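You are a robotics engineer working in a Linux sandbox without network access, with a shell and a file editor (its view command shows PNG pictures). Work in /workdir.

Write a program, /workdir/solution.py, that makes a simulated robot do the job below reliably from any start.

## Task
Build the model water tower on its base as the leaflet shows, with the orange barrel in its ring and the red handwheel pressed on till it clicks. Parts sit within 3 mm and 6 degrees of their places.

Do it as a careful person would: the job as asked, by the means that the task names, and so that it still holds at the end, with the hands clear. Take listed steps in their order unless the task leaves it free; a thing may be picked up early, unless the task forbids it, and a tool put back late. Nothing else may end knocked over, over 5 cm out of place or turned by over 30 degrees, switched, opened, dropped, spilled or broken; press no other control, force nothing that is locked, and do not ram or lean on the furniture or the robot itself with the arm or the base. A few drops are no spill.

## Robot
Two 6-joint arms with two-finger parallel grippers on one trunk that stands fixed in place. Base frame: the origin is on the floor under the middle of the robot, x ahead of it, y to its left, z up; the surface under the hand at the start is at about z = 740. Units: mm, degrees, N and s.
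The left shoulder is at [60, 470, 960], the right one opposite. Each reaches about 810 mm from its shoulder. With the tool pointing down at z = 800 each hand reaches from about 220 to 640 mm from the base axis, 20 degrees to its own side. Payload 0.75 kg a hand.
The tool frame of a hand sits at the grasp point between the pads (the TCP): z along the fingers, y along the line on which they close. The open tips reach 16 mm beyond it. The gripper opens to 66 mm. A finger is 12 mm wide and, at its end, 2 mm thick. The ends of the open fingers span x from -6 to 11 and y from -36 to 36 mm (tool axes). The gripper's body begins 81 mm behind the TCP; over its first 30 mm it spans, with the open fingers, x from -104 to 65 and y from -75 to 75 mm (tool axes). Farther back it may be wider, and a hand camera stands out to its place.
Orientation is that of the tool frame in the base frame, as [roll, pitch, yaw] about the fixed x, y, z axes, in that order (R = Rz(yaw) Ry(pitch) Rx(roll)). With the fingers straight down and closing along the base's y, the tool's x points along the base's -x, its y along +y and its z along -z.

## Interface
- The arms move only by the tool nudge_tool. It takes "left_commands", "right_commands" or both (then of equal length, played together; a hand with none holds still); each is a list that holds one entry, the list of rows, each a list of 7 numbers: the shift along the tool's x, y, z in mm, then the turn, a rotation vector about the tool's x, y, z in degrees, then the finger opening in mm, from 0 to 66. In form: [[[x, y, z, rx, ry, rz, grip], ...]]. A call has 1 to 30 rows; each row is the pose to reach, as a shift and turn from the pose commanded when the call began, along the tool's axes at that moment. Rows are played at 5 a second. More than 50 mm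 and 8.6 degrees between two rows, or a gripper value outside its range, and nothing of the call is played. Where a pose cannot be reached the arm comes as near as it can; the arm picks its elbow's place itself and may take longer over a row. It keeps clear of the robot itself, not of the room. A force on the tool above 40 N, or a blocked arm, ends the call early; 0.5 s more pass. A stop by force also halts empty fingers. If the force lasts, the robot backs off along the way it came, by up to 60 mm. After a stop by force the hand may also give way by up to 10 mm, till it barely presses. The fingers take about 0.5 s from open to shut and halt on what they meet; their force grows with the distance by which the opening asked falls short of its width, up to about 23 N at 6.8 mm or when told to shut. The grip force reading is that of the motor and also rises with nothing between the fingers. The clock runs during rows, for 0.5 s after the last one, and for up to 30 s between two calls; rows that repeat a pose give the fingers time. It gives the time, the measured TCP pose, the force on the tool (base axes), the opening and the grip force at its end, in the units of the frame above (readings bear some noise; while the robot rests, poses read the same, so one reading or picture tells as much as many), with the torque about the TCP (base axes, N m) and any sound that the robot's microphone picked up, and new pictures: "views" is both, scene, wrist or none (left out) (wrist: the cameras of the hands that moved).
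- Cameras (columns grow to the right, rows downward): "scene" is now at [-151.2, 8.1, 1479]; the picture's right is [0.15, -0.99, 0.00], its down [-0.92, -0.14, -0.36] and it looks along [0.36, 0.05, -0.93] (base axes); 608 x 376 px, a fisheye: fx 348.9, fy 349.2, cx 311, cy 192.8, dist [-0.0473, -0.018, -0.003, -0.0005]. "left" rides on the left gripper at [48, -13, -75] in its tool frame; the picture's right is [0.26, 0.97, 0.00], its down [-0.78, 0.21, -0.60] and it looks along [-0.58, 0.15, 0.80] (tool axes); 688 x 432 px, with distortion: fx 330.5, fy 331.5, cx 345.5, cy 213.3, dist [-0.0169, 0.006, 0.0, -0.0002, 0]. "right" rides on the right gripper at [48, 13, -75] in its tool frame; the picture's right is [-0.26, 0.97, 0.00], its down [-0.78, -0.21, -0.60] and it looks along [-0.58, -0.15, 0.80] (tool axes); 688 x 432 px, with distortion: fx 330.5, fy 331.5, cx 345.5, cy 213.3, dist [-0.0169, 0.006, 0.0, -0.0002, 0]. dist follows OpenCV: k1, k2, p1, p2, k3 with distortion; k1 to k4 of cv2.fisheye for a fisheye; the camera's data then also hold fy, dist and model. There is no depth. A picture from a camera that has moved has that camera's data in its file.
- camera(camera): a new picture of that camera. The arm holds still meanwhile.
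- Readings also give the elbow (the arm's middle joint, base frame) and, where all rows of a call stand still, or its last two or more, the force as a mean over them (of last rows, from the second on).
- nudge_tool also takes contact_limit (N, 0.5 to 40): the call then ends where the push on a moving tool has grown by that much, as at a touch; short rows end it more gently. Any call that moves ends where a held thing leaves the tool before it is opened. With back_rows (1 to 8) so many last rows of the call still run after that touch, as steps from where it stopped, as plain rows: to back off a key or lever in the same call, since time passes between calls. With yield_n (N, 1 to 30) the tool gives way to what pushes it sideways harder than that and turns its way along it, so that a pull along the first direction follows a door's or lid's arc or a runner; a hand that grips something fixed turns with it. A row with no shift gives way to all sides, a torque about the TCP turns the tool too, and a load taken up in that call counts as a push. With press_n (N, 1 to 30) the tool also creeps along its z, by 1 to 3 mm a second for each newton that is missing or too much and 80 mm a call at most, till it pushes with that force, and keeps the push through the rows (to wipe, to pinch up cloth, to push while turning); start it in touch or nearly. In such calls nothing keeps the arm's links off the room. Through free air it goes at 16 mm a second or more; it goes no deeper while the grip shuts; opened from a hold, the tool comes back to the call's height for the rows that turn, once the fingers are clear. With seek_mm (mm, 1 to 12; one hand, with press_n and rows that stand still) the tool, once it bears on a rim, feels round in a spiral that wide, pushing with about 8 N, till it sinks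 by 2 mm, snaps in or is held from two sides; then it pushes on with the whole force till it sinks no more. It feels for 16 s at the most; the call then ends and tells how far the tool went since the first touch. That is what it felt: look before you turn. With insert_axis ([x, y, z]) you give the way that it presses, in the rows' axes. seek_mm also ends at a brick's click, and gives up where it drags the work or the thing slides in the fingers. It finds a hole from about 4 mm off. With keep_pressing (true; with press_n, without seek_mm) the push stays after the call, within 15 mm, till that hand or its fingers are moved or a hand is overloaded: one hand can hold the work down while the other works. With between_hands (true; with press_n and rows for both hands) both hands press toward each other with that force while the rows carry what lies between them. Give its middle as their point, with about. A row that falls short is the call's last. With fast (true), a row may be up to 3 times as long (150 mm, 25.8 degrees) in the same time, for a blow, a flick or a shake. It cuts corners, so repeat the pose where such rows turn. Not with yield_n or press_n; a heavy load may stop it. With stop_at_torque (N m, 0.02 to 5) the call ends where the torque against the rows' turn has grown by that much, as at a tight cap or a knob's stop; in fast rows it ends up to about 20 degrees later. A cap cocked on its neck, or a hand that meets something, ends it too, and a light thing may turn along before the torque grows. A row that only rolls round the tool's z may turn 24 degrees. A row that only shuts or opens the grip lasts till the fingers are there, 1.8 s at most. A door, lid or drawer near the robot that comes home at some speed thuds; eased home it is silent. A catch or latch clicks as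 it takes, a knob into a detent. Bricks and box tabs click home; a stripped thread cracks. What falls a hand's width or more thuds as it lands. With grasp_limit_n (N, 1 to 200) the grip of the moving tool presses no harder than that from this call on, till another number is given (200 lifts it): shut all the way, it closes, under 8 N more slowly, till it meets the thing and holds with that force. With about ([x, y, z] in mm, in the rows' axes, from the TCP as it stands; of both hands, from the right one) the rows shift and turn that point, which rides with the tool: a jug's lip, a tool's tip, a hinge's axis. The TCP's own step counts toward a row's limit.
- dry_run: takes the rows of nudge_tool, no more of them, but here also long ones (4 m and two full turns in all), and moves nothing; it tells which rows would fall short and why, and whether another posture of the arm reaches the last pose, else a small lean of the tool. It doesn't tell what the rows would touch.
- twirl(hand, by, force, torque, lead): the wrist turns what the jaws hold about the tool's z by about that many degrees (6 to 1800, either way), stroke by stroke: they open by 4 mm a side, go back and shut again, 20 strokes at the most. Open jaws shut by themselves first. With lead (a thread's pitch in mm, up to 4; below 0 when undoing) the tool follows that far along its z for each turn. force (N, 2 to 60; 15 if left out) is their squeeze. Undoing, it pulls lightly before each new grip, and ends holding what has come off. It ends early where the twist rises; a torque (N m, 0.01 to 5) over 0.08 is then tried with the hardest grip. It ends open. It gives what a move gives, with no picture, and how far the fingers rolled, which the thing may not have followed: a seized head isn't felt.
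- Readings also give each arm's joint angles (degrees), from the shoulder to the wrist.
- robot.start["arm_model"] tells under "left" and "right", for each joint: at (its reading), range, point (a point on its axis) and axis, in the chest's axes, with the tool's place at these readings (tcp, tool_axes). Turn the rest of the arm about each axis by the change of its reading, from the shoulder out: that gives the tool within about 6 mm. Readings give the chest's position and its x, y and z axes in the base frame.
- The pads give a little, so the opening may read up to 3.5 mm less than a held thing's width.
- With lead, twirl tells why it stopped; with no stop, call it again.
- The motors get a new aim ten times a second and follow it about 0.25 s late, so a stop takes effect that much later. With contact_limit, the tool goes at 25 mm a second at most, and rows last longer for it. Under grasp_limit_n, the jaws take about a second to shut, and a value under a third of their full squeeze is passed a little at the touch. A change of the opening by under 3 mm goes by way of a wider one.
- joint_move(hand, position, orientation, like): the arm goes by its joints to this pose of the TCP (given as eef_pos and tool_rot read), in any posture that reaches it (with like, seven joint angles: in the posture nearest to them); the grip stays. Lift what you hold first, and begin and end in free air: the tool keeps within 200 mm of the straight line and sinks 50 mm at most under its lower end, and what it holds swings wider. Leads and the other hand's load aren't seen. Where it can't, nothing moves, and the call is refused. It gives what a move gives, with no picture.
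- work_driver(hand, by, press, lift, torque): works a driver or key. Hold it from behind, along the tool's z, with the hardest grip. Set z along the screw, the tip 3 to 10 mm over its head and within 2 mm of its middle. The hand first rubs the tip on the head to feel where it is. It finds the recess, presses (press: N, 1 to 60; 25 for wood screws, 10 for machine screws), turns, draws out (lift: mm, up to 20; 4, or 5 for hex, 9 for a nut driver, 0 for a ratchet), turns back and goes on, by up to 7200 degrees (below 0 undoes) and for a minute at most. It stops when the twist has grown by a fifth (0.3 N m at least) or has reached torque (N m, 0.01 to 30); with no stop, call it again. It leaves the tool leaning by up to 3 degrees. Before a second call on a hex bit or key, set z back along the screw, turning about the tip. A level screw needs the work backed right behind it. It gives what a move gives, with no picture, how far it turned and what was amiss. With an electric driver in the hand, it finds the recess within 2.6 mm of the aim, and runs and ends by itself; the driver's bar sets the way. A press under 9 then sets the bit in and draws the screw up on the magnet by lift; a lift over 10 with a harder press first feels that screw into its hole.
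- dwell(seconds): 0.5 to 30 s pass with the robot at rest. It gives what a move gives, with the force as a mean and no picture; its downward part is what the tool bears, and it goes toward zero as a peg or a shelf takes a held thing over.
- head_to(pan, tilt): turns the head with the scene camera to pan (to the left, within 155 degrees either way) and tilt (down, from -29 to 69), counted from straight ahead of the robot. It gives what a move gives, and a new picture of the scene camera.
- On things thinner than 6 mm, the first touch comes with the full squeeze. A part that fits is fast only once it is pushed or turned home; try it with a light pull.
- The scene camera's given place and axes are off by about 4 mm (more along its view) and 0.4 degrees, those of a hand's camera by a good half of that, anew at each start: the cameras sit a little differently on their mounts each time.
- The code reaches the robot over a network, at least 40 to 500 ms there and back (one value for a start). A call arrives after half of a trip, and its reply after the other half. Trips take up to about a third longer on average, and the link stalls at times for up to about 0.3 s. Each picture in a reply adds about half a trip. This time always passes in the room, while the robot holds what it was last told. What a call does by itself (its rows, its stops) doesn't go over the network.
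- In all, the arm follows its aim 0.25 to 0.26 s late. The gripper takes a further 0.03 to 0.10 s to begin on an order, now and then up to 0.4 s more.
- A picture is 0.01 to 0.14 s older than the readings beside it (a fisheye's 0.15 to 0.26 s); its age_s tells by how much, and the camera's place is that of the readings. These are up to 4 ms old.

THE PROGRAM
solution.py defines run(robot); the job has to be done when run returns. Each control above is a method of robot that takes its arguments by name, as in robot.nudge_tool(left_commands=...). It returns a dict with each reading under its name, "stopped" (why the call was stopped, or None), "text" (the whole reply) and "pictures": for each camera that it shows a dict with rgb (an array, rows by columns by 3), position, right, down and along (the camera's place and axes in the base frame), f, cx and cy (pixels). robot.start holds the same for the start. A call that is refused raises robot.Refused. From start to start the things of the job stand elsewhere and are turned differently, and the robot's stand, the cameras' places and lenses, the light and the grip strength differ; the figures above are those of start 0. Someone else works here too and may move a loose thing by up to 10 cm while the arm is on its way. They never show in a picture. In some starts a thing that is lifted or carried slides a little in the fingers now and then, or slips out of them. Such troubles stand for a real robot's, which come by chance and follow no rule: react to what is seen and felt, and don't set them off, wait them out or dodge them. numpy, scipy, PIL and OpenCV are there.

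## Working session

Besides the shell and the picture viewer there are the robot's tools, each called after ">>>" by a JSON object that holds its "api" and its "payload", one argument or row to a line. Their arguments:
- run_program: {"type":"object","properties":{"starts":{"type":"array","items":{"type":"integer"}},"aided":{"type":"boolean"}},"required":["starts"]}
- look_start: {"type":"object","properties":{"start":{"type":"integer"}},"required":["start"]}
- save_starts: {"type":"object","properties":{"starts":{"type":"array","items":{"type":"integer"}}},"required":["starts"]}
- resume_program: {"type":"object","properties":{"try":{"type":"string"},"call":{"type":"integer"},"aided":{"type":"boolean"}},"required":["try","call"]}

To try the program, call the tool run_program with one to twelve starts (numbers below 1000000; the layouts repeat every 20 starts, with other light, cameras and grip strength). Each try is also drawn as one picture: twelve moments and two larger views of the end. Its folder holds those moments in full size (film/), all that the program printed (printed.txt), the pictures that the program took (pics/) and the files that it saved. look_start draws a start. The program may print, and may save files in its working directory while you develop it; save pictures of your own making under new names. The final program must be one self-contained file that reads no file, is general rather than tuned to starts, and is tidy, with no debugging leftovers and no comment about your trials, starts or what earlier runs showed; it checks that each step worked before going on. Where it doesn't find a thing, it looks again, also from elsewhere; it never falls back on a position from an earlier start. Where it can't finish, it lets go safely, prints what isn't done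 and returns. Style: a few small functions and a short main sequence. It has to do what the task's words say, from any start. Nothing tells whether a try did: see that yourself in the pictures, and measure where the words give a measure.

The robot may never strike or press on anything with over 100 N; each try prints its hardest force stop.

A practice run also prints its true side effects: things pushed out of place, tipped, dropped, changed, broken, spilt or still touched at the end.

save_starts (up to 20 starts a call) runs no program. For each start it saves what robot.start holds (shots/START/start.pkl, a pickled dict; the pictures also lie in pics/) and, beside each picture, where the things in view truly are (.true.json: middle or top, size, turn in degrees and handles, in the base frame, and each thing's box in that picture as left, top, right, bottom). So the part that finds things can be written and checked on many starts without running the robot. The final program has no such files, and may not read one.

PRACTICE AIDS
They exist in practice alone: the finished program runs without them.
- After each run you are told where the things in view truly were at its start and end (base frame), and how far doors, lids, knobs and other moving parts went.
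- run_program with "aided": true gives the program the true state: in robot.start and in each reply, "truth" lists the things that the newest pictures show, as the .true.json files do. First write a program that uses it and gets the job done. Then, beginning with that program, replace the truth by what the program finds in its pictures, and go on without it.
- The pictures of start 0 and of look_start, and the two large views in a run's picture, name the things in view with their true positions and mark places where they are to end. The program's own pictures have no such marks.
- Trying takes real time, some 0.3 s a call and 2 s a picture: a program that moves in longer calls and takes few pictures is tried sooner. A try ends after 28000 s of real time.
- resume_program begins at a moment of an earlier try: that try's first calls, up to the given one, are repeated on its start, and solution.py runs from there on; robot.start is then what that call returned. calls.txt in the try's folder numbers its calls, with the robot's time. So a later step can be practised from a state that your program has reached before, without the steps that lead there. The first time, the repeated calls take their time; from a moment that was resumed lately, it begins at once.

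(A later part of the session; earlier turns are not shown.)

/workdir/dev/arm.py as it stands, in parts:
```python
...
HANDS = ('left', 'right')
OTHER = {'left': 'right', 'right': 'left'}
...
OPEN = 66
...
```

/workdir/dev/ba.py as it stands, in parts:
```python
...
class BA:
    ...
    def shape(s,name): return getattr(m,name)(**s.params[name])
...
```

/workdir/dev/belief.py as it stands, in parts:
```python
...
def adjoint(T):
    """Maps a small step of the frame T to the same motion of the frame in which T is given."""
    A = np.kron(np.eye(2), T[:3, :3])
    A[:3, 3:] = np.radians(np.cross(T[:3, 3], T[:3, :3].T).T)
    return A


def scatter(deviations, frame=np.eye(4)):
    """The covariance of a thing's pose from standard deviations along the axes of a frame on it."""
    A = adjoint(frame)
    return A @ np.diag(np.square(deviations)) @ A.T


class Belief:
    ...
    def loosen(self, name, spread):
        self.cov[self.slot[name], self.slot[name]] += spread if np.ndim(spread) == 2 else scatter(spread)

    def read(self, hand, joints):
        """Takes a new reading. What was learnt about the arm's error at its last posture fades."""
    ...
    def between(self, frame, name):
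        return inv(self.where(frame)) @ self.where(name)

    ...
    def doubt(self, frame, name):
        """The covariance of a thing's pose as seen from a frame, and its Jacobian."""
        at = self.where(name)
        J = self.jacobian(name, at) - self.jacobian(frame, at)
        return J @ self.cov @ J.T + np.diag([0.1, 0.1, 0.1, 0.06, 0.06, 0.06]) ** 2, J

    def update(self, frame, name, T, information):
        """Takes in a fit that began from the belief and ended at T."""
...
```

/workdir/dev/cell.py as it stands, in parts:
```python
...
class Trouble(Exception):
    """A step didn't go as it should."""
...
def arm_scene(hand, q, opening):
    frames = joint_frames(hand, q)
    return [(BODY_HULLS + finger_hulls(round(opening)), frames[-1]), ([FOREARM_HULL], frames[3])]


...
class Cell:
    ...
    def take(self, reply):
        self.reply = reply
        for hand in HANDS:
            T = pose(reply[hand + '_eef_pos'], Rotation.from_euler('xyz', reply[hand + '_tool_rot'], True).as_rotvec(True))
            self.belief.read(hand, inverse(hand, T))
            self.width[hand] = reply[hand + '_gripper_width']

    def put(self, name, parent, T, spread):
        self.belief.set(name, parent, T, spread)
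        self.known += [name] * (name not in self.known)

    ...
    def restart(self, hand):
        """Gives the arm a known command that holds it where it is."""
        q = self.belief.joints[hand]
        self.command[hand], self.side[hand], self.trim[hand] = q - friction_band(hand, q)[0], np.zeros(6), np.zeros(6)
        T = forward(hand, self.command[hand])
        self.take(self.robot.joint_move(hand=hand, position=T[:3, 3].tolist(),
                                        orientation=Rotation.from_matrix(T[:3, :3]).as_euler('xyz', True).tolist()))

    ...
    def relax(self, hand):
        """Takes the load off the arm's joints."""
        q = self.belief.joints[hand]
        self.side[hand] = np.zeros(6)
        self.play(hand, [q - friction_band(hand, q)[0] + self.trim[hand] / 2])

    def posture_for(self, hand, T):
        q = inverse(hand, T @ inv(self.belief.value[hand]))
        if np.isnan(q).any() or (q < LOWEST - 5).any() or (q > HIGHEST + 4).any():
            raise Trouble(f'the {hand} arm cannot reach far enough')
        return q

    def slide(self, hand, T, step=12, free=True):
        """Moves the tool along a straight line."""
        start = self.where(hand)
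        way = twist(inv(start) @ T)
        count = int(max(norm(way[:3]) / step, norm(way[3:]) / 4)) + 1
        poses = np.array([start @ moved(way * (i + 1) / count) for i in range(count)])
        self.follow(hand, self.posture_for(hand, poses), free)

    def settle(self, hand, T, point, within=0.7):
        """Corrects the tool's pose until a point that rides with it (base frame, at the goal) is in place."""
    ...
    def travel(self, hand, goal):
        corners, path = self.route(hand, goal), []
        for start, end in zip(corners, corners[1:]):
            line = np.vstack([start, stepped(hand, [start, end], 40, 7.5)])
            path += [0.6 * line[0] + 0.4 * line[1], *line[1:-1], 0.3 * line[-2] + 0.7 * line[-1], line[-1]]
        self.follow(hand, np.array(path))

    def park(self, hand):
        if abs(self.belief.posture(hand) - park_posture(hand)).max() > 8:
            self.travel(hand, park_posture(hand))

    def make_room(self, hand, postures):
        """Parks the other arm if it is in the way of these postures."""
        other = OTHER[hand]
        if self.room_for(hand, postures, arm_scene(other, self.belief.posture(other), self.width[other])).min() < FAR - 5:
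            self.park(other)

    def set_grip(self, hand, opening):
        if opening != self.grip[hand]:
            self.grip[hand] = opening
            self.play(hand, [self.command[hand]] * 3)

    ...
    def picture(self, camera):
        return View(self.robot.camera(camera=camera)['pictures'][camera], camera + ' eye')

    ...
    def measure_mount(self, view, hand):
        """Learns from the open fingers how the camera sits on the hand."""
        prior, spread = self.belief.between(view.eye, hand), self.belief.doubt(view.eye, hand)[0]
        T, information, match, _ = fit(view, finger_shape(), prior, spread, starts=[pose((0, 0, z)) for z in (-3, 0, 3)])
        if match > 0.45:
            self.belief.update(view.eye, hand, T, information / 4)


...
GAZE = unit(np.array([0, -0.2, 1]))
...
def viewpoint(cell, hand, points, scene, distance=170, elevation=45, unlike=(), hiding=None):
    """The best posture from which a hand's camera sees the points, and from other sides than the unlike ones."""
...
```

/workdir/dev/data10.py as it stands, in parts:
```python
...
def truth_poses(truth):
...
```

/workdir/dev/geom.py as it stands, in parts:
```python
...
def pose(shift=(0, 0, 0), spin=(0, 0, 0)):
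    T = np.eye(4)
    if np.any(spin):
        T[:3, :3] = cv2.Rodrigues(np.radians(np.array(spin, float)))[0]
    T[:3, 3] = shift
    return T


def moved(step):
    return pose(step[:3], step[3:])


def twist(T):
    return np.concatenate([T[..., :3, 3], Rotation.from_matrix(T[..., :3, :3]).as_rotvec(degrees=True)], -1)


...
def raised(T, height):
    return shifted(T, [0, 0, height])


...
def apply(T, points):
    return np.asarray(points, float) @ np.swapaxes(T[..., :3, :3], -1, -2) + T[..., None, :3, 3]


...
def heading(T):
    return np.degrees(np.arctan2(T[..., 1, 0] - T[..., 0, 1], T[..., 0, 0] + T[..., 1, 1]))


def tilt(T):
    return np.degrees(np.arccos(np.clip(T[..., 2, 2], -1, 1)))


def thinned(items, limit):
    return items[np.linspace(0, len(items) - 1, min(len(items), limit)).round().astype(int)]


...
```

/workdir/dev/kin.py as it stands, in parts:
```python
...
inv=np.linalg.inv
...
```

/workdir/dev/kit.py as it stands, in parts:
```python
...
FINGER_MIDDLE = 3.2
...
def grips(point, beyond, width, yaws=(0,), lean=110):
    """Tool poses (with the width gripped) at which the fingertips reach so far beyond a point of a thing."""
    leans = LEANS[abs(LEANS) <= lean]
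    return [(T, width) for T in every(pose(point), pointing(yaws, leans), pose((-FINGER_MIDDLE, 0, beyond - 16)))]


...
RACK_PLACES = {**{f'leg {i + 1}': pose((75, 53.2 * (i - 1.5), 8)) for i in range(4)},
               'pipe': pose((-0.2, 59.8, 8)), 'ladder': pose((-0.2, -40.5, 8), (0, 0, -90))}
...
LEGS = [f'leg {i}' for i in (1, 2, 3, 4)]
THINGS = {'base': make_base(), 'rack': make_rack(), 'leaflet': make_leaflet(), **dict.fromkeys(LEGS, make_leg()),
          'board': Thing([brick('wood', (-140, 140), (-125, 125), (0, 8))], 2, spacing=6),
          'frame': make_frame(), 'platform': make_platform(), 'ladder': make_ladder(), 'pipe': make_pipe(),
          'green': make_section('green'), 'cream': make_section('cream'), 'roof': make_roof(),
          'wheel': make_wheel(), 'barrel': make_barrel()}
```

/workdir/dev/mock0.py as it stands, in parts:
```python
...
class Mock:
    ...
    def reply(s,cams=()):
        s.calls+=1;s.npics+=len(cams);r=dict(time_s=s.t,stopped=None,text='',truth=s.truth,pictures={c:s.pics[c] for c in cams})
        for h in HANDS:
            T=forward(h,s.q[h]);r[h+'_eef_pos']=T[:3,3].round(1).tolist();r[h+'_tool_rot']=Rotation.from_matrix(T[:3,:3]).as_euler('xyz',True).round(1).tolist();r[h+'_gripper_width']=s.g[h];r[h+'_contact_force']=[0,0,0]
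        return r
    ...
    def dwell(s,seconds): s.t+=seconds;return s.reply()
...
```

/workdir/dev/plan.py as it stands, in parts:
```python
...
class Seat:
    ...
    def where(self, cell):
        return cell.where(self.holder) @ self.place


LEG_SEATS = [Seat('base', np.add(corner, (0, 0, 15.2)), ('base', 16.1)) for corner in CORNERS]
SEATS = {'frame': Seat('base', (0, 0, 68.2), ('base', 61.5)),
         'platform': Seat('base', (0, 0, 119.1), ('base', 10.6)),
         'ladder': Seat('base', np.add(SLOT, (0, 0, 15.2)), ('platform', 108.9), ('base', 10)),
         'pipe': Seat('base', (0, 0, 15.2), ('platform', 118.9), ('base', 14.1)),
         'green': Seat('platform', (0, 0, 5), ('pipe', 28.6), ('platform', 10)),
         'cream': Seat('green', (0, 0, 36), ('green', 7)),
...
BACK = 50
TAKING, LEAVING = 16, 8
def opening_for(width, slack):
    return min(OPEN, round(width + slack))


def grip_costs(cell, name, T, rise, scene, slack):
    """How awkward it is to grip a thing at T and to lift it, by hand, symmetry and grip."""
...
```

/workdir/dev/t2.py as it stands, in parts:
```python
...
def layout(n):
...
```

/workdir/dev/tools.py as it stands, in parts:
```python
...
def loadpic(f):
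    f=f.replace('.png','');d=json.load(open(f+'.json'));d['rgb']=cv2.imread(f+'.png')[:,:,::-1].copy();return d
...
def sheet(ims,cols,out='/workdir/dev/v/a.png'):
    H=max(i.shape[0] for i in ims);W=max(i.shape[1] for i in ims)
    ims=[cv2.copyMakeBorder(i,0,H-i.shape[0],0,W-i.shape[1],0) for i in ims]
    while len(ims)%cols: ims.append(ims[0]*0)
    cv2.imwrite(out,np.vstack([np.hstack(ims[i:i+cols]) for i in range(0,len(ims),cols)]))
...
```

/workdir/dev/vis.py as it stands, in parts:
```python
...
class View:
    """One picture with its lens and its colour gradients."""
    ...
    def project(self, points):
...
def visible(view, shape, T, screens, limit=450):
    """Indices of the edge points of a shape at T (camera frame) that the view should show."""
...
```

View /workdir/dev/v/a.png

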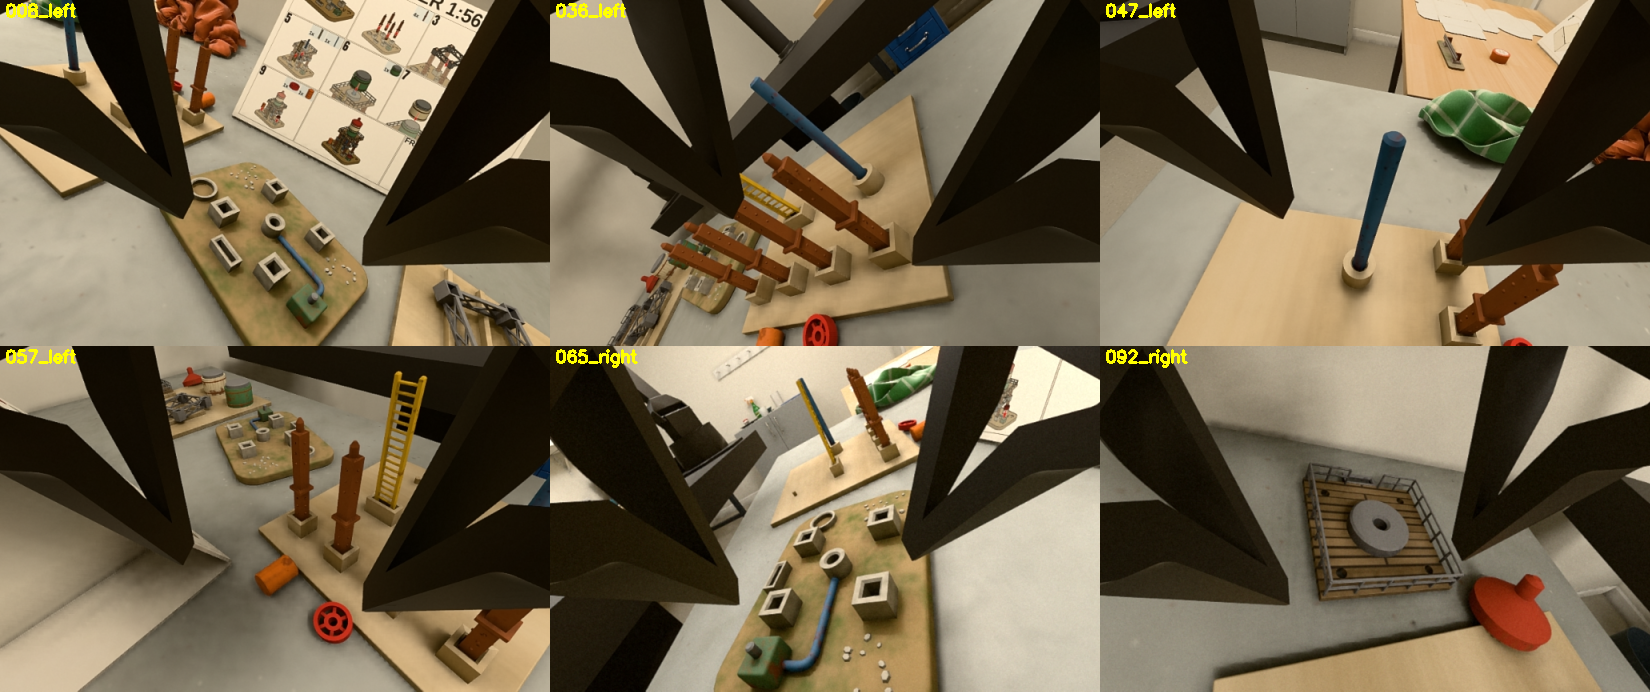

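View /workdir/dev/v/b.png

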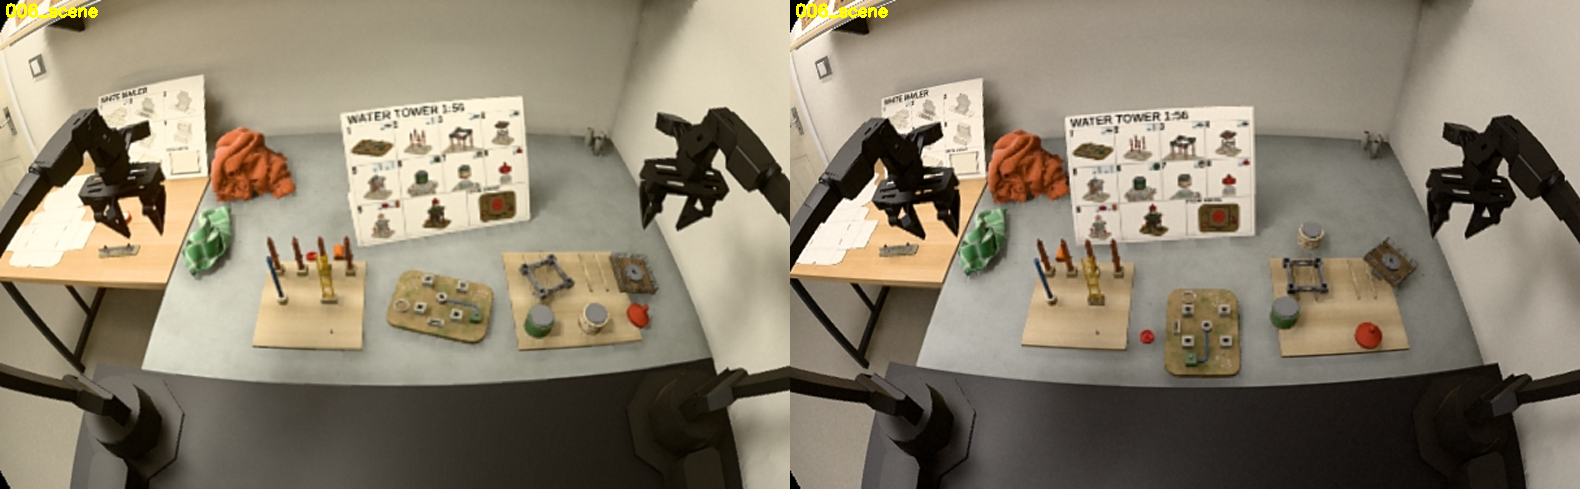

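```bash
cd /workdir/dev; cat > act.py <<'EOF'
from plan import *


# ---------------------------------------------------------------- picking up and putting down

IN_HAND = [1.0, 0.4, 1.0, 1.2, 2.5, 1.2]
PINCH = pose((FINGER_MIDDLE, 0, 10))
NUDGED = [0.7, 0.7, 0.05, 0.03, 0.03, 0.5]


class Lost(Trouble):
    """A thing isn't where it was."""


def look(cell, hand, *names):
    view = cell.picture(hand)
    return [cell.measure(view, name) for name in names]


def edge_points(cell, name, T=None):
    return apply(cell.where(name) if T is None else T, thinned(THINGS[name].shape.points, 12))


def go_and_see(cell, hand, points, scene=None, **options):
    """Brings an empty hand to where its camera sees the points. Gives the line of sight."""
    q = viewpoint(cell, hand, points, cell.scene([hand]) if scene is None else scene, **options)
    if q is not None:
        cell.make_room(hand, q[None])
        cell.set_grip(hand, OPEN)
        cell.travel(hand, q)
        return cell.where(hand + ' eye')[:3, :3] @ GAZE


def inspect(cell, hand, name, count=1, distance=170):
    """Measures a thing from several sides."""
    sights = []
    for _ in range(count):
        points = edge_points(cell, name)
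        sights.append(go_and_see(cell, hand, points, cell.scene(HANDS), distance=distance, elevation=55, unlike=sights,
                                 hiding=cell.scene([name, *HANDS])))
        if sights[-1] is None:
            return
        if look(cell, hand, name) == [False]:
            raise Lost(name)


def pick(cell, hand, name, grip, width, rise=30):
    """Grips a thing with the tool at the pose grip in its frame, and lifts it."""
    def tool(back):
        return cell.where(name) @ grip @ pose((0, 0, -back))

    cell.make_room(hand, cell.posture_for(hand, np.array([tool(BACK), tool(0), raised(tool(0), rise)])))
    cell.travel(hand, cell.posture_for(hand, tool(BACK)))
    for back in (18, 0):
        if look(cell, hand, name) == [False]:
            raise Lost(name)
        cell.set_grip(hand, opening_for(width, TAKING))
        cell.slide(hand, tool(back), 8)
    cell.settle(hand, tool(0), (tool(0) @ PINCH)[:3, 3], 1.0)
    off = twist(inv(cell.where(hand)) @ tool(0))
    cell.set_grip(hand, 0)
    if not -5 < cell.width[hand] - width < 3:
        cell.set_grip(hand, opening_for(width, TAKING))
        cell.slide(hand, tool(BACK))
        raise Lost(name)
    held = moved(off * [1, 0, 1, 0, 1, 0]) @ inv(grip)
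    cell.put(name, hand, held, scatter(IN_HAND, inv(held) @ PINCH))
    cell.slide(hand, raised(cell.where(hand), rise), 6, False)


def height_over(cell, name, target):
    return cell.where(name)[2, 3] - target[2, 3]


def sink(cell, hand, name, target, bottom):
    """Lowers the held part toward that height over its target. Gives the height at which it ends."""
    height, extra = height_over(cell, name, target), 0
    while height > bottom + 0.7 and extra < 16:
        goal = max(bottom, height - 12)
        cell.slide(hand, raised(target, goal - extra) @ inv(cell.belief.value[name]), 3, False)
        before, height = height, height_over(cell, name, target)
        extra = extra + 5 if before - height < 0.4 * (before - goal) else extra / 2
    return height


def pass_gate(cell, hand, name, seat, symmetry, gate, bottom):
    """Lines the part up over one gate, watched by both hands, and lowers it through."""
    def target():
        return seat.where(cell) @ symmetry

    def tool(height):
        return raised(target(), height) @ inv(cell.belief.value[name])

    holder, level = gate
    for attempt in range(5):
        for height in (5, 2.5):
            for eye in (OTHER[hand], hand):
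                look(cell, eye, holder, name)
            cell.slide(hand, tool(level + height), 4)
            cell.settle(hand, tool(level + height), raised(seat.where(cell), level)[:3, 3], 1.2 if height > 3 else 0.5)
        if sink(cell, hand, name, target(), level - 5) < level - 3.5:
            return sink(cell, hand, name, target(), bottom)
        cell.slide(hand, tool(level + 6), 4, False)
        cell.belief.loosen(name, scatter(IN_HAND, inv(cell.belief.value[name]) @ PINCH))
        cell.belief.loosen('base', NUDGED)
    raise Trouble(f'the {name} does not go in')


def release(cell, hand, name):
    cell.relax(hand)
    cell.set_grip(hand, opening_for(cell.width[hand] + 2, LEAVING))
    cell.slide(hand, cell.where(hand) @ pose((0, 0, -BACK)), 8, False)


def watch(cell, hand, name, seat, symmetry, gate):
    """Brings the other hand to where it will see the part meet the gate."""
    watcher, target = OTHER[hand], seat.where(cell) @ symmetry
    tools = np.array([raised(target, height) for height in (gate[1] + 5, 0, seat.rise)]) @ inv(cell.belief.value[name])
    arms = [arm_scene(hand, q, cell.width[hand]) for q in cell.posture_for(hand, np.r_[tools, tools[1:2] @ pose((0, 0, -BACK))])]
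    things = cell.scene(HANDS)
    part = [(THINGS[name].hulls, raised(target, height)) for height in (0, seat.rise)]
    foot = THINGS[name].shape.points[THINGS[name].shape.points[:, 2] < 12]
    points = apply(raised(seat.where(cell), gate[1] + 5), thinned(foot, 12))
    go_and_see(cell, watcher, points, things + part + sum(arms, []), distance=150, elevation=30, hiding=things + arms[0])


def place(cell, hand, name, seat, symmetry):
    cell.belief.loosen('base', NUDGED)
    watch(cell, hand, name, seat, symmetry, seat.gates[0])
    look(cell, OTHER[hand], 'base')
    cell.travel(hand, cell.posture_for(hand, raised(seat.where(cell) @ symmetry, seat.rise) @ inv(cell.belief.value[name])))
    for gate, bottom in zip(seat.gates, [level + 6 for _, level in seat.gates[1:]] + [-1.5]):
        if gate is not seat.gates[0]:
            watch(cell, hand, name, seat, symmetry, gate)
        pass_gate(cell, hand, name, seat, symmetry, gate, bottom)
    cell.put(name, seat.holder, seat.place @ symmetry, [0.3, 0.3, 2, 1, 1, 1])
    release(cell, hand, name)
    cell.belief.loosen('base', NUDGED)
    look(cell, OTHER[hand], 'base', name)


def transfer(cell, name, seat):
    thing = THINGS[name]
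    scene = cell.scene([name, *HANDS])
    there = grip_costs(cell, name, seat.where(cell), seat.rise, scene, LEAVING)
    for _ in range(2):
        here = grip_costs(cell, name, cell.where(name), 30, scene, TAKING)
        total = here.min(1) + there.min(1)
        side, index = np.unravel_index(total.argmin(), total.shape)
        if not np.isfinite(total.min()):
            raise Trouble(f'no grip for the {name}')
        if not _:
            inspect(cell, HANDS[side], name)
    grip, width = thing.grips[index]
    first, second = (thing.symmetries[costs[side, :, index].argmin()] for costs in (here, there))
    cell.belief.turn_frame(name, first)
    pick(cell, HANDS[side], name, grip, width)
    look(cell, HANDS[side], name)
    place(cell, HANDS[side], name, seat, second)
EOF
cat >> belief.py <<'EOF'

    def turn_frame(self, name, symmetry):
        """Describes a thing by another of its like frames."""
        A, slot = adjoint(inv(symmetry)), self.slot[name]
        self.value[name] = self.value[name] @ symmetry
        self.cov[slot] = A @ self.cov[slot]
        self.cov[:, slot] = self.cov[:, slot] @ A.T
EOF
cat > dbg.py <<'EOF'
"""Development harness: logs, overlay pictures, checkpoints. install(module) patches the module's classes."""
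import os,sys,pickle,time,json,glob,traceback
import numpy as np,cv2
from numpy.linalg import inv,norm
np.set_printoptions(precision=1,suppress=True,linewidth=220)
cv2.setNumThreads(1)
S=dict(n=0,depth=0,cell=None,calls=0,truth={},M=None,last=None)
LOG=None
def log(*a):
    global LOG
    if LOG is None: LOG=open('log.txt','w')
    c=S['cell'];print(f"{c.reply['time_s'] if c else 0:6.1f} #{S['calls']}",' '*S['depth'],*a,file=LOG,flush=True)
def short(x):
    if isinstance(x,(str,int)): return str(x)
    if isinstance(x,float): return f'{x:.1f}'
    if isinstance(x,(list,tuple)) and len(x)<5: return '['+' '.join(map(short,x))+']'
    return '' if x is not None else 'None'
def trace(M,name,owner=None):
    f=getattr(owner or M,name,None)
    if f is None: return
    def g(*a,**k):
        log(name,*[short(x) for x in a if short(x)]);S['depth']+=1
        try:
            r=f(*a,**k)
            if short(r) not in('','None'): log('->',short(r))
            return r
        except Exception as e:
            if S['last'] is not e: log('!!',type(e).__name__,e)
            S['last']=e;raise
        finally: S['depth']-=1
    setattr(owner or M,name,g)
class Counting:
    def __init__(s,r): s.r=r;s.start=r.start;s.Refused=r.Refused
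    def __getattr__(s,k):
        f=getattr(s.r,k)
        def g(**kw):
            S['calls']+=1;r=f(**kw)
            if 'truth' in r: S['truth_now']=r['truth']
            if 'sound' in r or any(w in r.get('text','') for w in('click','thud','crack','heard')): log('SOUND',r.get('sound'),[l for l in r['text'].splitlines() if any(w in l for w in('click','thud','crack','heard'))])
            return r
        return g
def install(M,traced=()):
    S['M']=M;C=M.Cell;pic,meas,slide,take=C.picture,C.measure,C.slide,C.take
    os.makedirs('ov',exist_ok=True)
    def take2(s,r): S['cell']=s;take(s,r)
    def picture(s,cam):
        v=pic(s,cam);S['n']=S['calls'];v.tag=f"{S['calls']:03d}_{cam}";v.ov=[]
        pickle.dump(dict(belief=s.belief,known=s.known,width=s.width),open(f'ov/{v.tag}.pkl','wb'));return v
    fitf=M.Cell.measure.__globals__['fit']
    def fit2(*a,**k): r=fitf(*a,**k);S['fit']=r;return r
    M.Cell.measure.__globals__['fit']=fit2
    def measure(s,v,name,*a,**k):
        prior=s.belief.between(v.eye,name);sd=np.sqrt(np.diag(s.belief.doubt(v.eye,name)[0]));t=time.process_time();r=meas(s,v,name,*a,**k);T,info,m,n=S['fit'][:4]
        d=M.twist(inv(prior)@T)
        log(f"see {getattr(v,'tag','')} {name} {r} m{m:.2f} n{n} d{d} sd{sd} {S.pop('note','')}")
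        if hasattr(v,'ov'):
            v.ov.append((name,prior,T,r));pickle.dump(v.ov,open(f'ov/{v.tag}.fit','wb'))
        return r
    def slide2(s,hand,T,*a,**k):
        T0=s.where(hand);slide(s,hand,T,*a,**k);T1=s.where(hand)
        log(f"slide {hand} by {T[:3,3]-T0[:3,3]} miss {T1[:3,3]-T[:3,3]} {M.twist(T1@inv(T))[3:]} F{np.array(s.reply[hand+'_contact_force'])} w{s.width[hand]}")
    C.take,C.picture,C.measure,C.slide=take2,picture,measure,slide2
    for n in('travel','park','set_grip','relax','restart'): trace(M,n,C)
    for n in traced: trace(M,n)
def save(cell,tag,**extra):
    st={k:v for k,v in cell.__dict__.items() if k not in('robot','reply')}
    pickle.dump(dict(state=st,tag=tag,calls=S['calls'],t=cell.reply['time_s'],pos=cell.reply['left_eef_pos']+cell.reply['right_eef_pos'],**extra),open(f"ck_{S['calls']:03d}_{tag.replace(' ','')}.pkl",'wb'));log('CHECKPOINT',tag,S['calls'])
def load(cell):
    r=cell.reply
    if r['time_s']==0: return None
    pos=np.array(list(r['left_eef_pos'])+list(r['right_eef_pos']));best=None
    for f in sorted(glob.glob('/workdir/runs/*/ck_*.pkl'))[::-1]:
        d=pickle.load(open(f,'rb'));e=norm(np.array(d['pos'])-pos)+abs(d['t']-r['time_s'])*.05
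        if best is None or e<best[0]-1e-6: best=(e,f,d)
    e,f,d=best;cell.__dict__.update(d['state']);cell.take(r);S['calls']=d['calls'];log('RESUMED',f,round(e,2));return d
def truth_check(cell,*names):
    from data10 import truth_poses
    M=S['M'];tp=truth_poses(S.get('truth_now',[]))
    for n in names:
        if n in tp: log('truth',n,tp[n][0][:3,3],round(M.heading(tp[n][0])),tp[n][1],'belief',cell.where(n)[:3,3],round(M.heading(cell.where(n))),round(M.tilt(cell.where(n)),1))
EOF
cat > ov.py <<'EOF'
# usage: ov.py rundir cols size tag... : overlays (yellow: fit, magenta: rejected fit, with 'p' suffix also the prior in cyan; 'f' suffix full frame)
import sys,pickle,glob,os
sys.path.insert(0,'/workdir/dev')
from tools import loadpic,sheet
from cell import *
run=glob.glob(f'/workdir/runs/{sys.argv[1]}*')[0];cols,size=int(sys.argv[2]),int(sys.argv[3]);ims=[]
for tag in sys.argv[4:]:
    opt=tag.lstrip('0123456789');n=int(tag[:len(tag)-len(opt)]);f=glob.glob(f'{run}/ov/{n:03d}_*.pkl')[0];cam=f.split('_')[-1][:-4]
    P=pickle.load(open(f,'rb'));v=View(P['pic']) if 'pic' in P else View(loadpic(f'{run}/pics/{n:03d}_{cam}'))
    items=pickle.load(open(f[:-3]+'fit','rb')) if os.path.exists(f[:-3]+'fit') else [];pts=[]
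    for name,prior,T,r in items:
        s=THINGS[name].shape
        for TT,col in [(T,(255,255,0) if r else (255,0,255))]+[(prior,(0,255,255))]*('p' in opt):
            i=visible(v,s,TT,(),900)
            if len(i) and 'n' not in opt: pts.append((v.project(apply(TT,s.points[i])),col))
            elif len(i): pts.append((v.project(apply(TT,s.points[i])),None))
    A=np.vstack([p for p,_ in (pts[-1:] if 'l' in opt else pts)]) if pts and 'f' not in opt else np.array([[0,0],v.size-1.])
    box=np.r_[np.maximum(A.min(0)-20,0),np.minimum(A.max(0)+20,v.size)].astype(int);z=size/max(box[2:]-box[:2])
    im=cv2.resize(v.rgb[box[1]:box[3],box[0]:box[2],::-1],None,fx=z,fy=z,interpolation=cv2.INTER_CUBIC)
    im=np.clip(255*(im/255.)**.75,0,255).astype(np.uint8)
    for p,col in pts:
        for x,y in ((p-box[:2]+.5)*z-.5).round().astype(int):
            if col and 0<=x<im.shape[1] and 0<=y<im.shape[0]: im[y:y+1+(z>1.5),x:x+1+(z>1.5)]=col
    if cam!='scene': im=im[::-1,::-1].copy()
    cv2.putText(im,f'{n} {cam}',(4,16),0,.55,(0,255,255),2);ims.append(im)
sheet(ims,cols)
EOF
cat > main1.py <<'EOF'
import sys
sys.path.insert(0,'/workdir/dev')
import act,dbg,t2
from act import *
def run(robot,n=None,only=None):
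    dbg.install(act,['inspect','pick','sink','pass_gate','release','watch','place','transfer'])
    cell=Cell(dbg.Counting(robot));ck=dbg.load(cell);done=ck['done'] if ck else []
    if not ck:
        n=min(range(20),key=lambda n:norm(t2.layout(n)['base'][:3,3]-t2.truth_poses(robot.start['truth'])['base'][0][:3,3]))
        P=t2.layout(n)
        for k,T in P.items():
            if k in RACK_PLACES: cell.put(k,'rack',RACK_PLACES[k],scatter([1,1,.1,2,2,2]))
            else: cell.put(k,None,T,[6,6,2,.4,.4,3] if k in('base','rack') else [6,6,4,6,6,.1 if THINGS[k].round else 4])
        for h in HANDS: cell.measure_mount(View(robot.start['pictures'][h],h+' eye'),h);cell.restart(h)
        for h in HANDS: act.inspect(cell,h,'base',3,220);cell.park(h)
        act.inspect(cell,'left','rack',2,220)
        dbg.save(cell,'survey',done=done)
    try:
        for name,seat in [*zip(LEGS,LEG_SEATS),*SEATS.items()][:only]:
            if name in done: continue
            act.transfer(cell,name,seat);done.append(name);cell.take(cell.robot.dwell(seconds=.5));dbg.truth_check(cell,'base',name);dbg.save(cell,name,done=done)
    except Trouble as e: print('trouble',e)
    print('done',done)
EOF
cat > ../solution.py <<'EOF'
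import sys
sys.path.insert(0,'/workdir/dev')
import main1
def run(robot): main1.run(robot,only=2)
EOF
cat > mk.py <<'EOF'
# dry run on the kinematic mock, with perfect sight
import sys,os,time
sys.path.insert(0,'/workdir/dev');os.makedirs('/tmp/mk',exist_ok=True);os.chdir('/tmp/mk')
import cell,main1,mock0,numpy as np
from cell import *
def fit(view,shape,prior,spread,screens=(),**k):
    n=len(visible(view,shape,prior,screens));return prior,np.eye(6)*10,.6,n
cell.fit=fit
import dbg
def grip(s,h,g):
    c=dbg.S['cell'];s.g[h]=g if g else s.w
mock0.Mock.grip=grip
import act
p=act.pick
def pick(c,h,name,g,w,*a): m.w=w;return p(c,h,name,g,w,*a)
act.pick=pick
m=mock0.Mock(int(sys.argv[1]));t=time.time();main1.run(m);print('cpu',round(time.time()-t),'sim',round(m.t),'calls',m.calls,'pics',m.npics)
EOF
OMP_NUM_THREADS=1 python3 mk.py 0; grep -v -e 'see ' -e slide /tmp/mk/log.txt | tail -30
```

```text
trouble no clear way for the left arm
done ['leg 1', 'leg 2', 'leg 3', 'leg 4', 'frame', 'platform', 'ladder', 'pipe', 'green', 'cream', 'roof']
cpu 18 sim 574 calls 258 pics 135
 536.4 #364     set_grip left 66
 536.4 #364     travel left
 539.1 #366    travel right
 544.4 #367    pass_gate right roof [cream 7] -1.5
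 547.2 #373     sink right roof 2
 548.7 #374      -> 2.0
 548.7 #374     sink right roof -1.5
 550.0 #375      -> -1.5
 550.0 #375     -> -1.5
 550.0 #375    release right roof
 550.0 #375     relax right
 550.9 #376     set_grip right 24
 555.0 #380  truth base [414.2 -31.7 739.5] -164 0 belief [414.2 -31.7 739.5] -164 0.0
 555.0 #380  truth roof [ 336.  -403.   747.5] -71 0 belief [414.2 -31.7 935.6] -89 0.0
 555.0 #380  CHECKPOINT roof 380
 555.0 #380  transfer wheel
 555.0 #380   inspect left wheel
 555.0 #380    set_grip left 66
 555.0 #380    travel left
 558.7 #382   pick left wheel 28
 558.7 #382    park right
 558.7 #382     travel right
 562.6 #383    travel left
 566.3 #385    set_grip left 44
 569.3 #388    set_grip left 44
 570.8 #389    set_grip left 0
 574.2 #392   place left wheel
 574.2 #392    watch left wheel [base 8.8]
 574.2 #393    travel left
 574.2 #393     !! Trouble no clear way for the left arm
```

>>> {"api": "run_program", "payload": {
  "starts": [0],
  "aided": true
}}

```text
start 0: the program crashed; ended at 32 s after 12 calls; force stops 0; side effects: none; picture: runs/012_start0/film.png
truly, at the start (base frame, mm): tower base middle [412.0, -24.0, 759.0], turned -164.0 degrees; tower leg middle [530.0, 320.0, 805.0], turned -90.0 degrees; tower leg middle [530.0, 267.0, 805.0], turned -90.0 degrees; tower leg middle [530.0, 214.0, 805.0], turned -90.0 degrees; tower leg middle [530.0, 161.0, 805.0], turned -90.0 degrees; grey brace frame middle [545.0, -214.0, 761.0], turned -14.0 degrees; tower platform middle [568.0, -357.0, 767.0], turned -160.0 degrees; blue standpipe middle [455.0, 300.0, 816.0], turned -90.0 degrees; yellow model ladder middle [459.0, 200.0, 815.0], turned -90.0 degrees; green tank section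 middle [367.0, -301.0, 769.0], turned -34.0 degrees; cream tank section middle [409.0, -504.0, 761.0], turned -4.0 degrees; red tank roof middle [336.0, -403.0, 768.0], turned -71.0 degrees; red handwheel middle [456.0, 108.0, 746.0], turned 87.0 degrees; tank board middle [450.0, -289.0, 748.0], turned -86.0 degrees; rusty roadside barrier middle [605.0, 813.0, 752.0], turned -86.0 degrees; green rag middle [627.0, 526.0, 761.0], its own corners [[631.0, 587.0, 742.0], [545.0, 551.0, 742.0], [701.0, 547.0, 764.0], [729.0, 539.0, 741.0]], 24% lying open
truly, at the end (base frame, mm): tower base middle [412.0, -24.0, 759.0], turned -164.0 degrees; tower leg middle [530.0, 320.0, 805.0], turned -90.0 degrees; tower leg middle [530.0, 267.0, 805.0], turned -90.0 degrees; tower leg middle [530.0, 214.0, 805.0], turned -90.0 degrees; tower leg middle [530.0, 161.0, 805.0], turned -90.0 degrees; grey brace frame middle [545.0, -214.0, 761.0], turned -14.0 degrees; tower platform middle [568.0, -357.0, 767.0], turned -160.0 degrees; blue standpipe middle [455.0, 300.0, 816.0], turned -90.0 degrees; yellow model ladder middle [459.0, 200.0, 815.0], turned -90.0 degrees; green tank section middle [367.0, -301.0, 769.0], turned -34.0 degrees; cream tank section middle [409.0, -504.0, 761.0], turned -4.0 degrees; red tank roof middle [336.0, -403.0, 768.0], turned -71.0 degrees; red handwheel middle [456.0, 108.0, 746.0], turned 87.0 degrees; tank board middle [450.0, -289.0, 748.0], turned -86.0 degrees; water tower leaflet middle [722.0, -1.0, 873.0], turned -87.0 degrees; girder board middle [455.0, 240.0, 753.0], turned -90.0 degrees
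Traceback (most recent call last):
  File "solution.py", line 4, in run
    def run(robot): main1.run(robot,only=2)
                    ~~~~~~~~~^^^^^^^^^^^^^^
  File "/workdir/dev/main1.py", line 15, in run
    for h in HANDS: act.inspect(cell,h,'base',3,220);cell.park(h)
                    ~~~~~~~~~~~^^^^^^^^^^^^^^^^^^^^^
  File "/workdir/dev/dbg.py", line 24, in g
    r=f(*a,**k)
  File "/workdir/dev/act.py", line 44, in inspect
    raise Lost(name)
act.Lost: base
```

```bash
cd /workdir; cat runs/012_start0/log.txt; ls runs/012_start0/pics; cat runs/012_start0/calls.txt | cut -c1-150; python3 dev/ov.py 012 2 700 $(ls runs/012_start0/ov/*.pkl | sed 's/.*\/0*\([0-9]*\)_.*/\1fp/')
```

```text
   0.0 #0  restart left
   1.2 #1  restart right
   2.3 #2  inspect left base 3 220
   2.3 #2   set_grip left 66
   2.3 #2   travel left
   8.6 #4   see 004_left base True m0.76 n450 d[ 4.2  0.  -3.8 -0.4  1.2 -3.1] sd[16.7 12.7 11.7  1.9  2.9  4.3] 
   8.6 #4   park right
   8.6 #4    travel right
  12.1 #5   set_grip left 66
  12.1 #5   travel left
  15.8 #7   see 007_left base True m0.73 n450 d[-6.7 -3.   2.8 -0.6  0.5  1.3] sd[6.1 4.5 3.6 1.5 0.7 1. ] 
  15.8 #7   set_grip left 66
  15.8 #7   travel left
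  22.4 #9   see 009_left base True m0.74 n450 d[-0.5 -0.  -0.4 -0.2  0.   0. ] sd[0.7 1.1 0.9 0.3 0.2 0.1] 
  22.4 #9  park left
  22.4 #9   travel left
  27.9 #10  inspect right base 3 220
  27.9 #10   set_grip right 66
  27.9 #10   travel right
  31.5 #12   see 012_right base False m0.25 n450 d[ 9.  -6.9 -8.9  0.7  1.4  2.6] sd[15.2 11.9 10.7  2.   2.6  3.1] 
  31.5 #12   !! Lost base
000_left.json
000_left.png
000_right.json
000_right.png
000_scene.json
000_scene.png
005_left.json
005_left.png
009_left.json
009_left.png
012_left.json
012_left.png
016_right.json
016_right.png
1 1.2 s joint_move
2 2.3 s joint_move
3 8.6 s nudge_tool
4 8.8 s camera
5 12.1 s nudge_tool
6 15.8 s nudge_tool
7 16.0 s camera
8 22.4 s nudge_tool
9 22.6 s camera
10 27.9 s nudge_tool
11 31.5 s nudge_tool
12 31.7 s cameraTraceback (most recent call last):
  File "/workdir/dev/ov.py", line 9, in <module>
    P=pickle.load(open(f,'rb'));v=View(P['pic']) if 'pic' in P else View(loadpic(f'{run}/pics/{n:03d}_{cam}'))
                                                                         ~~~~~~~^^^^^^^^^^^^^^^^^^^^^^^^^^^^^
  File "/workdir/dev/tools.py", line 7, in loadpic
    f=f.replace('.png','');d=json.load(open(f+'.json'));d['rgb']=cv2.imread(f+'.png')[:,:,::-1].copy();return d
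                                       ~~~~^^^^^^^^^^^
FileNotFoundError: [Errno 2] No such file or directory: '/workdir/runs/012_start0/pics/004_left.json'
```

View /workdir/dev/v/a.png

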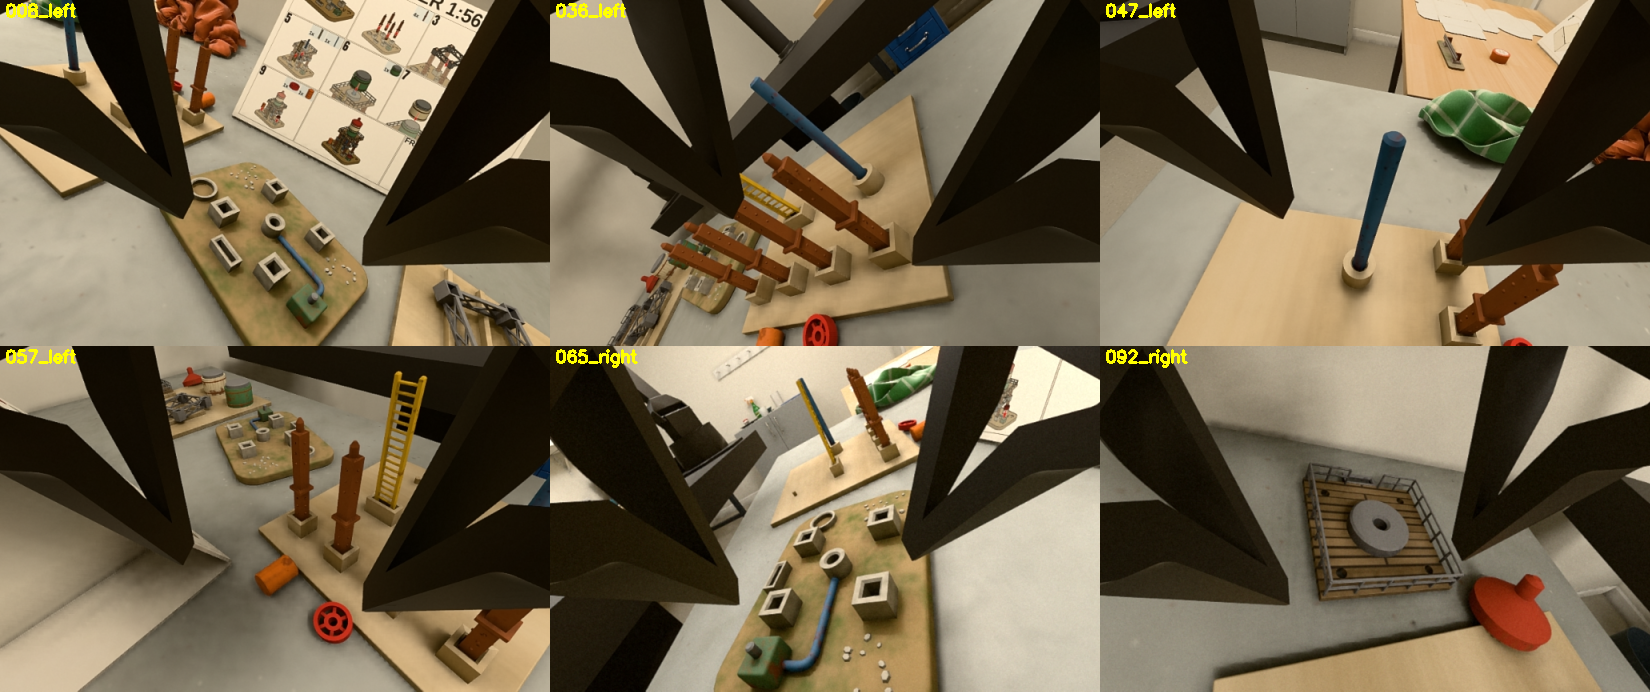

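```bash
cd /workdir; python3 - <<'EOF'
import re
s=open('dev/dbg.py').read()
s=s.replace("""            if 'truth' in r:""","""            if r.get('pictures'): S['pics']=r['pictures']
            if 'truth' in r:""")
s=s.replace("pickle.dump(dict(belief=s.belief,known=s.known,width=s.width),open(f'ov/{v.tag}.pkl','wb'))","pickle.dump(dict(belief=s.belief,known=s.known,width=s.width,pic=dict(S['pics'][cam],rgb=cv2.imencode('.png',v.rgb)[1])),open(f'ov/{v.tag}.pkl','wb'))")
open('dev/dbg.py','w').write(s)
s=open('dev/ov.py').read()
s=s.replace("""v=View(P['pic']) if 'pic' in P else View(loadpic(f'{run}/pics/{n:03d}_{cam}'))""","""v=View(dict(P['pic'],rgb=cv2.imdecode(P['pic']['rgb'],1)))""")
open('dev/ov.py','w').write(s)
import pickle,sys,cv2
sys.path.insert(0,'dev')
from tools import loadpic
for a,b in(('004_left','005_left'),('007_left','009_left'),('009_left','012_left'),('012_right','016_right')):
    f=f'runs/012_start0/ov/{a}.pkl';P=pickle.load(open(f,'rb'));p=loadpic(f'runs/012_start0/pics/{b}');P['pic']=dict(p,rgb=cv2.imencode('.png',p['rgb'])[1]);pickle.dump(P,open(f,'wb'))
EOF
python3 dev/ov.py 012 2 688 4fp 12fp
```

```text
(no output)
```

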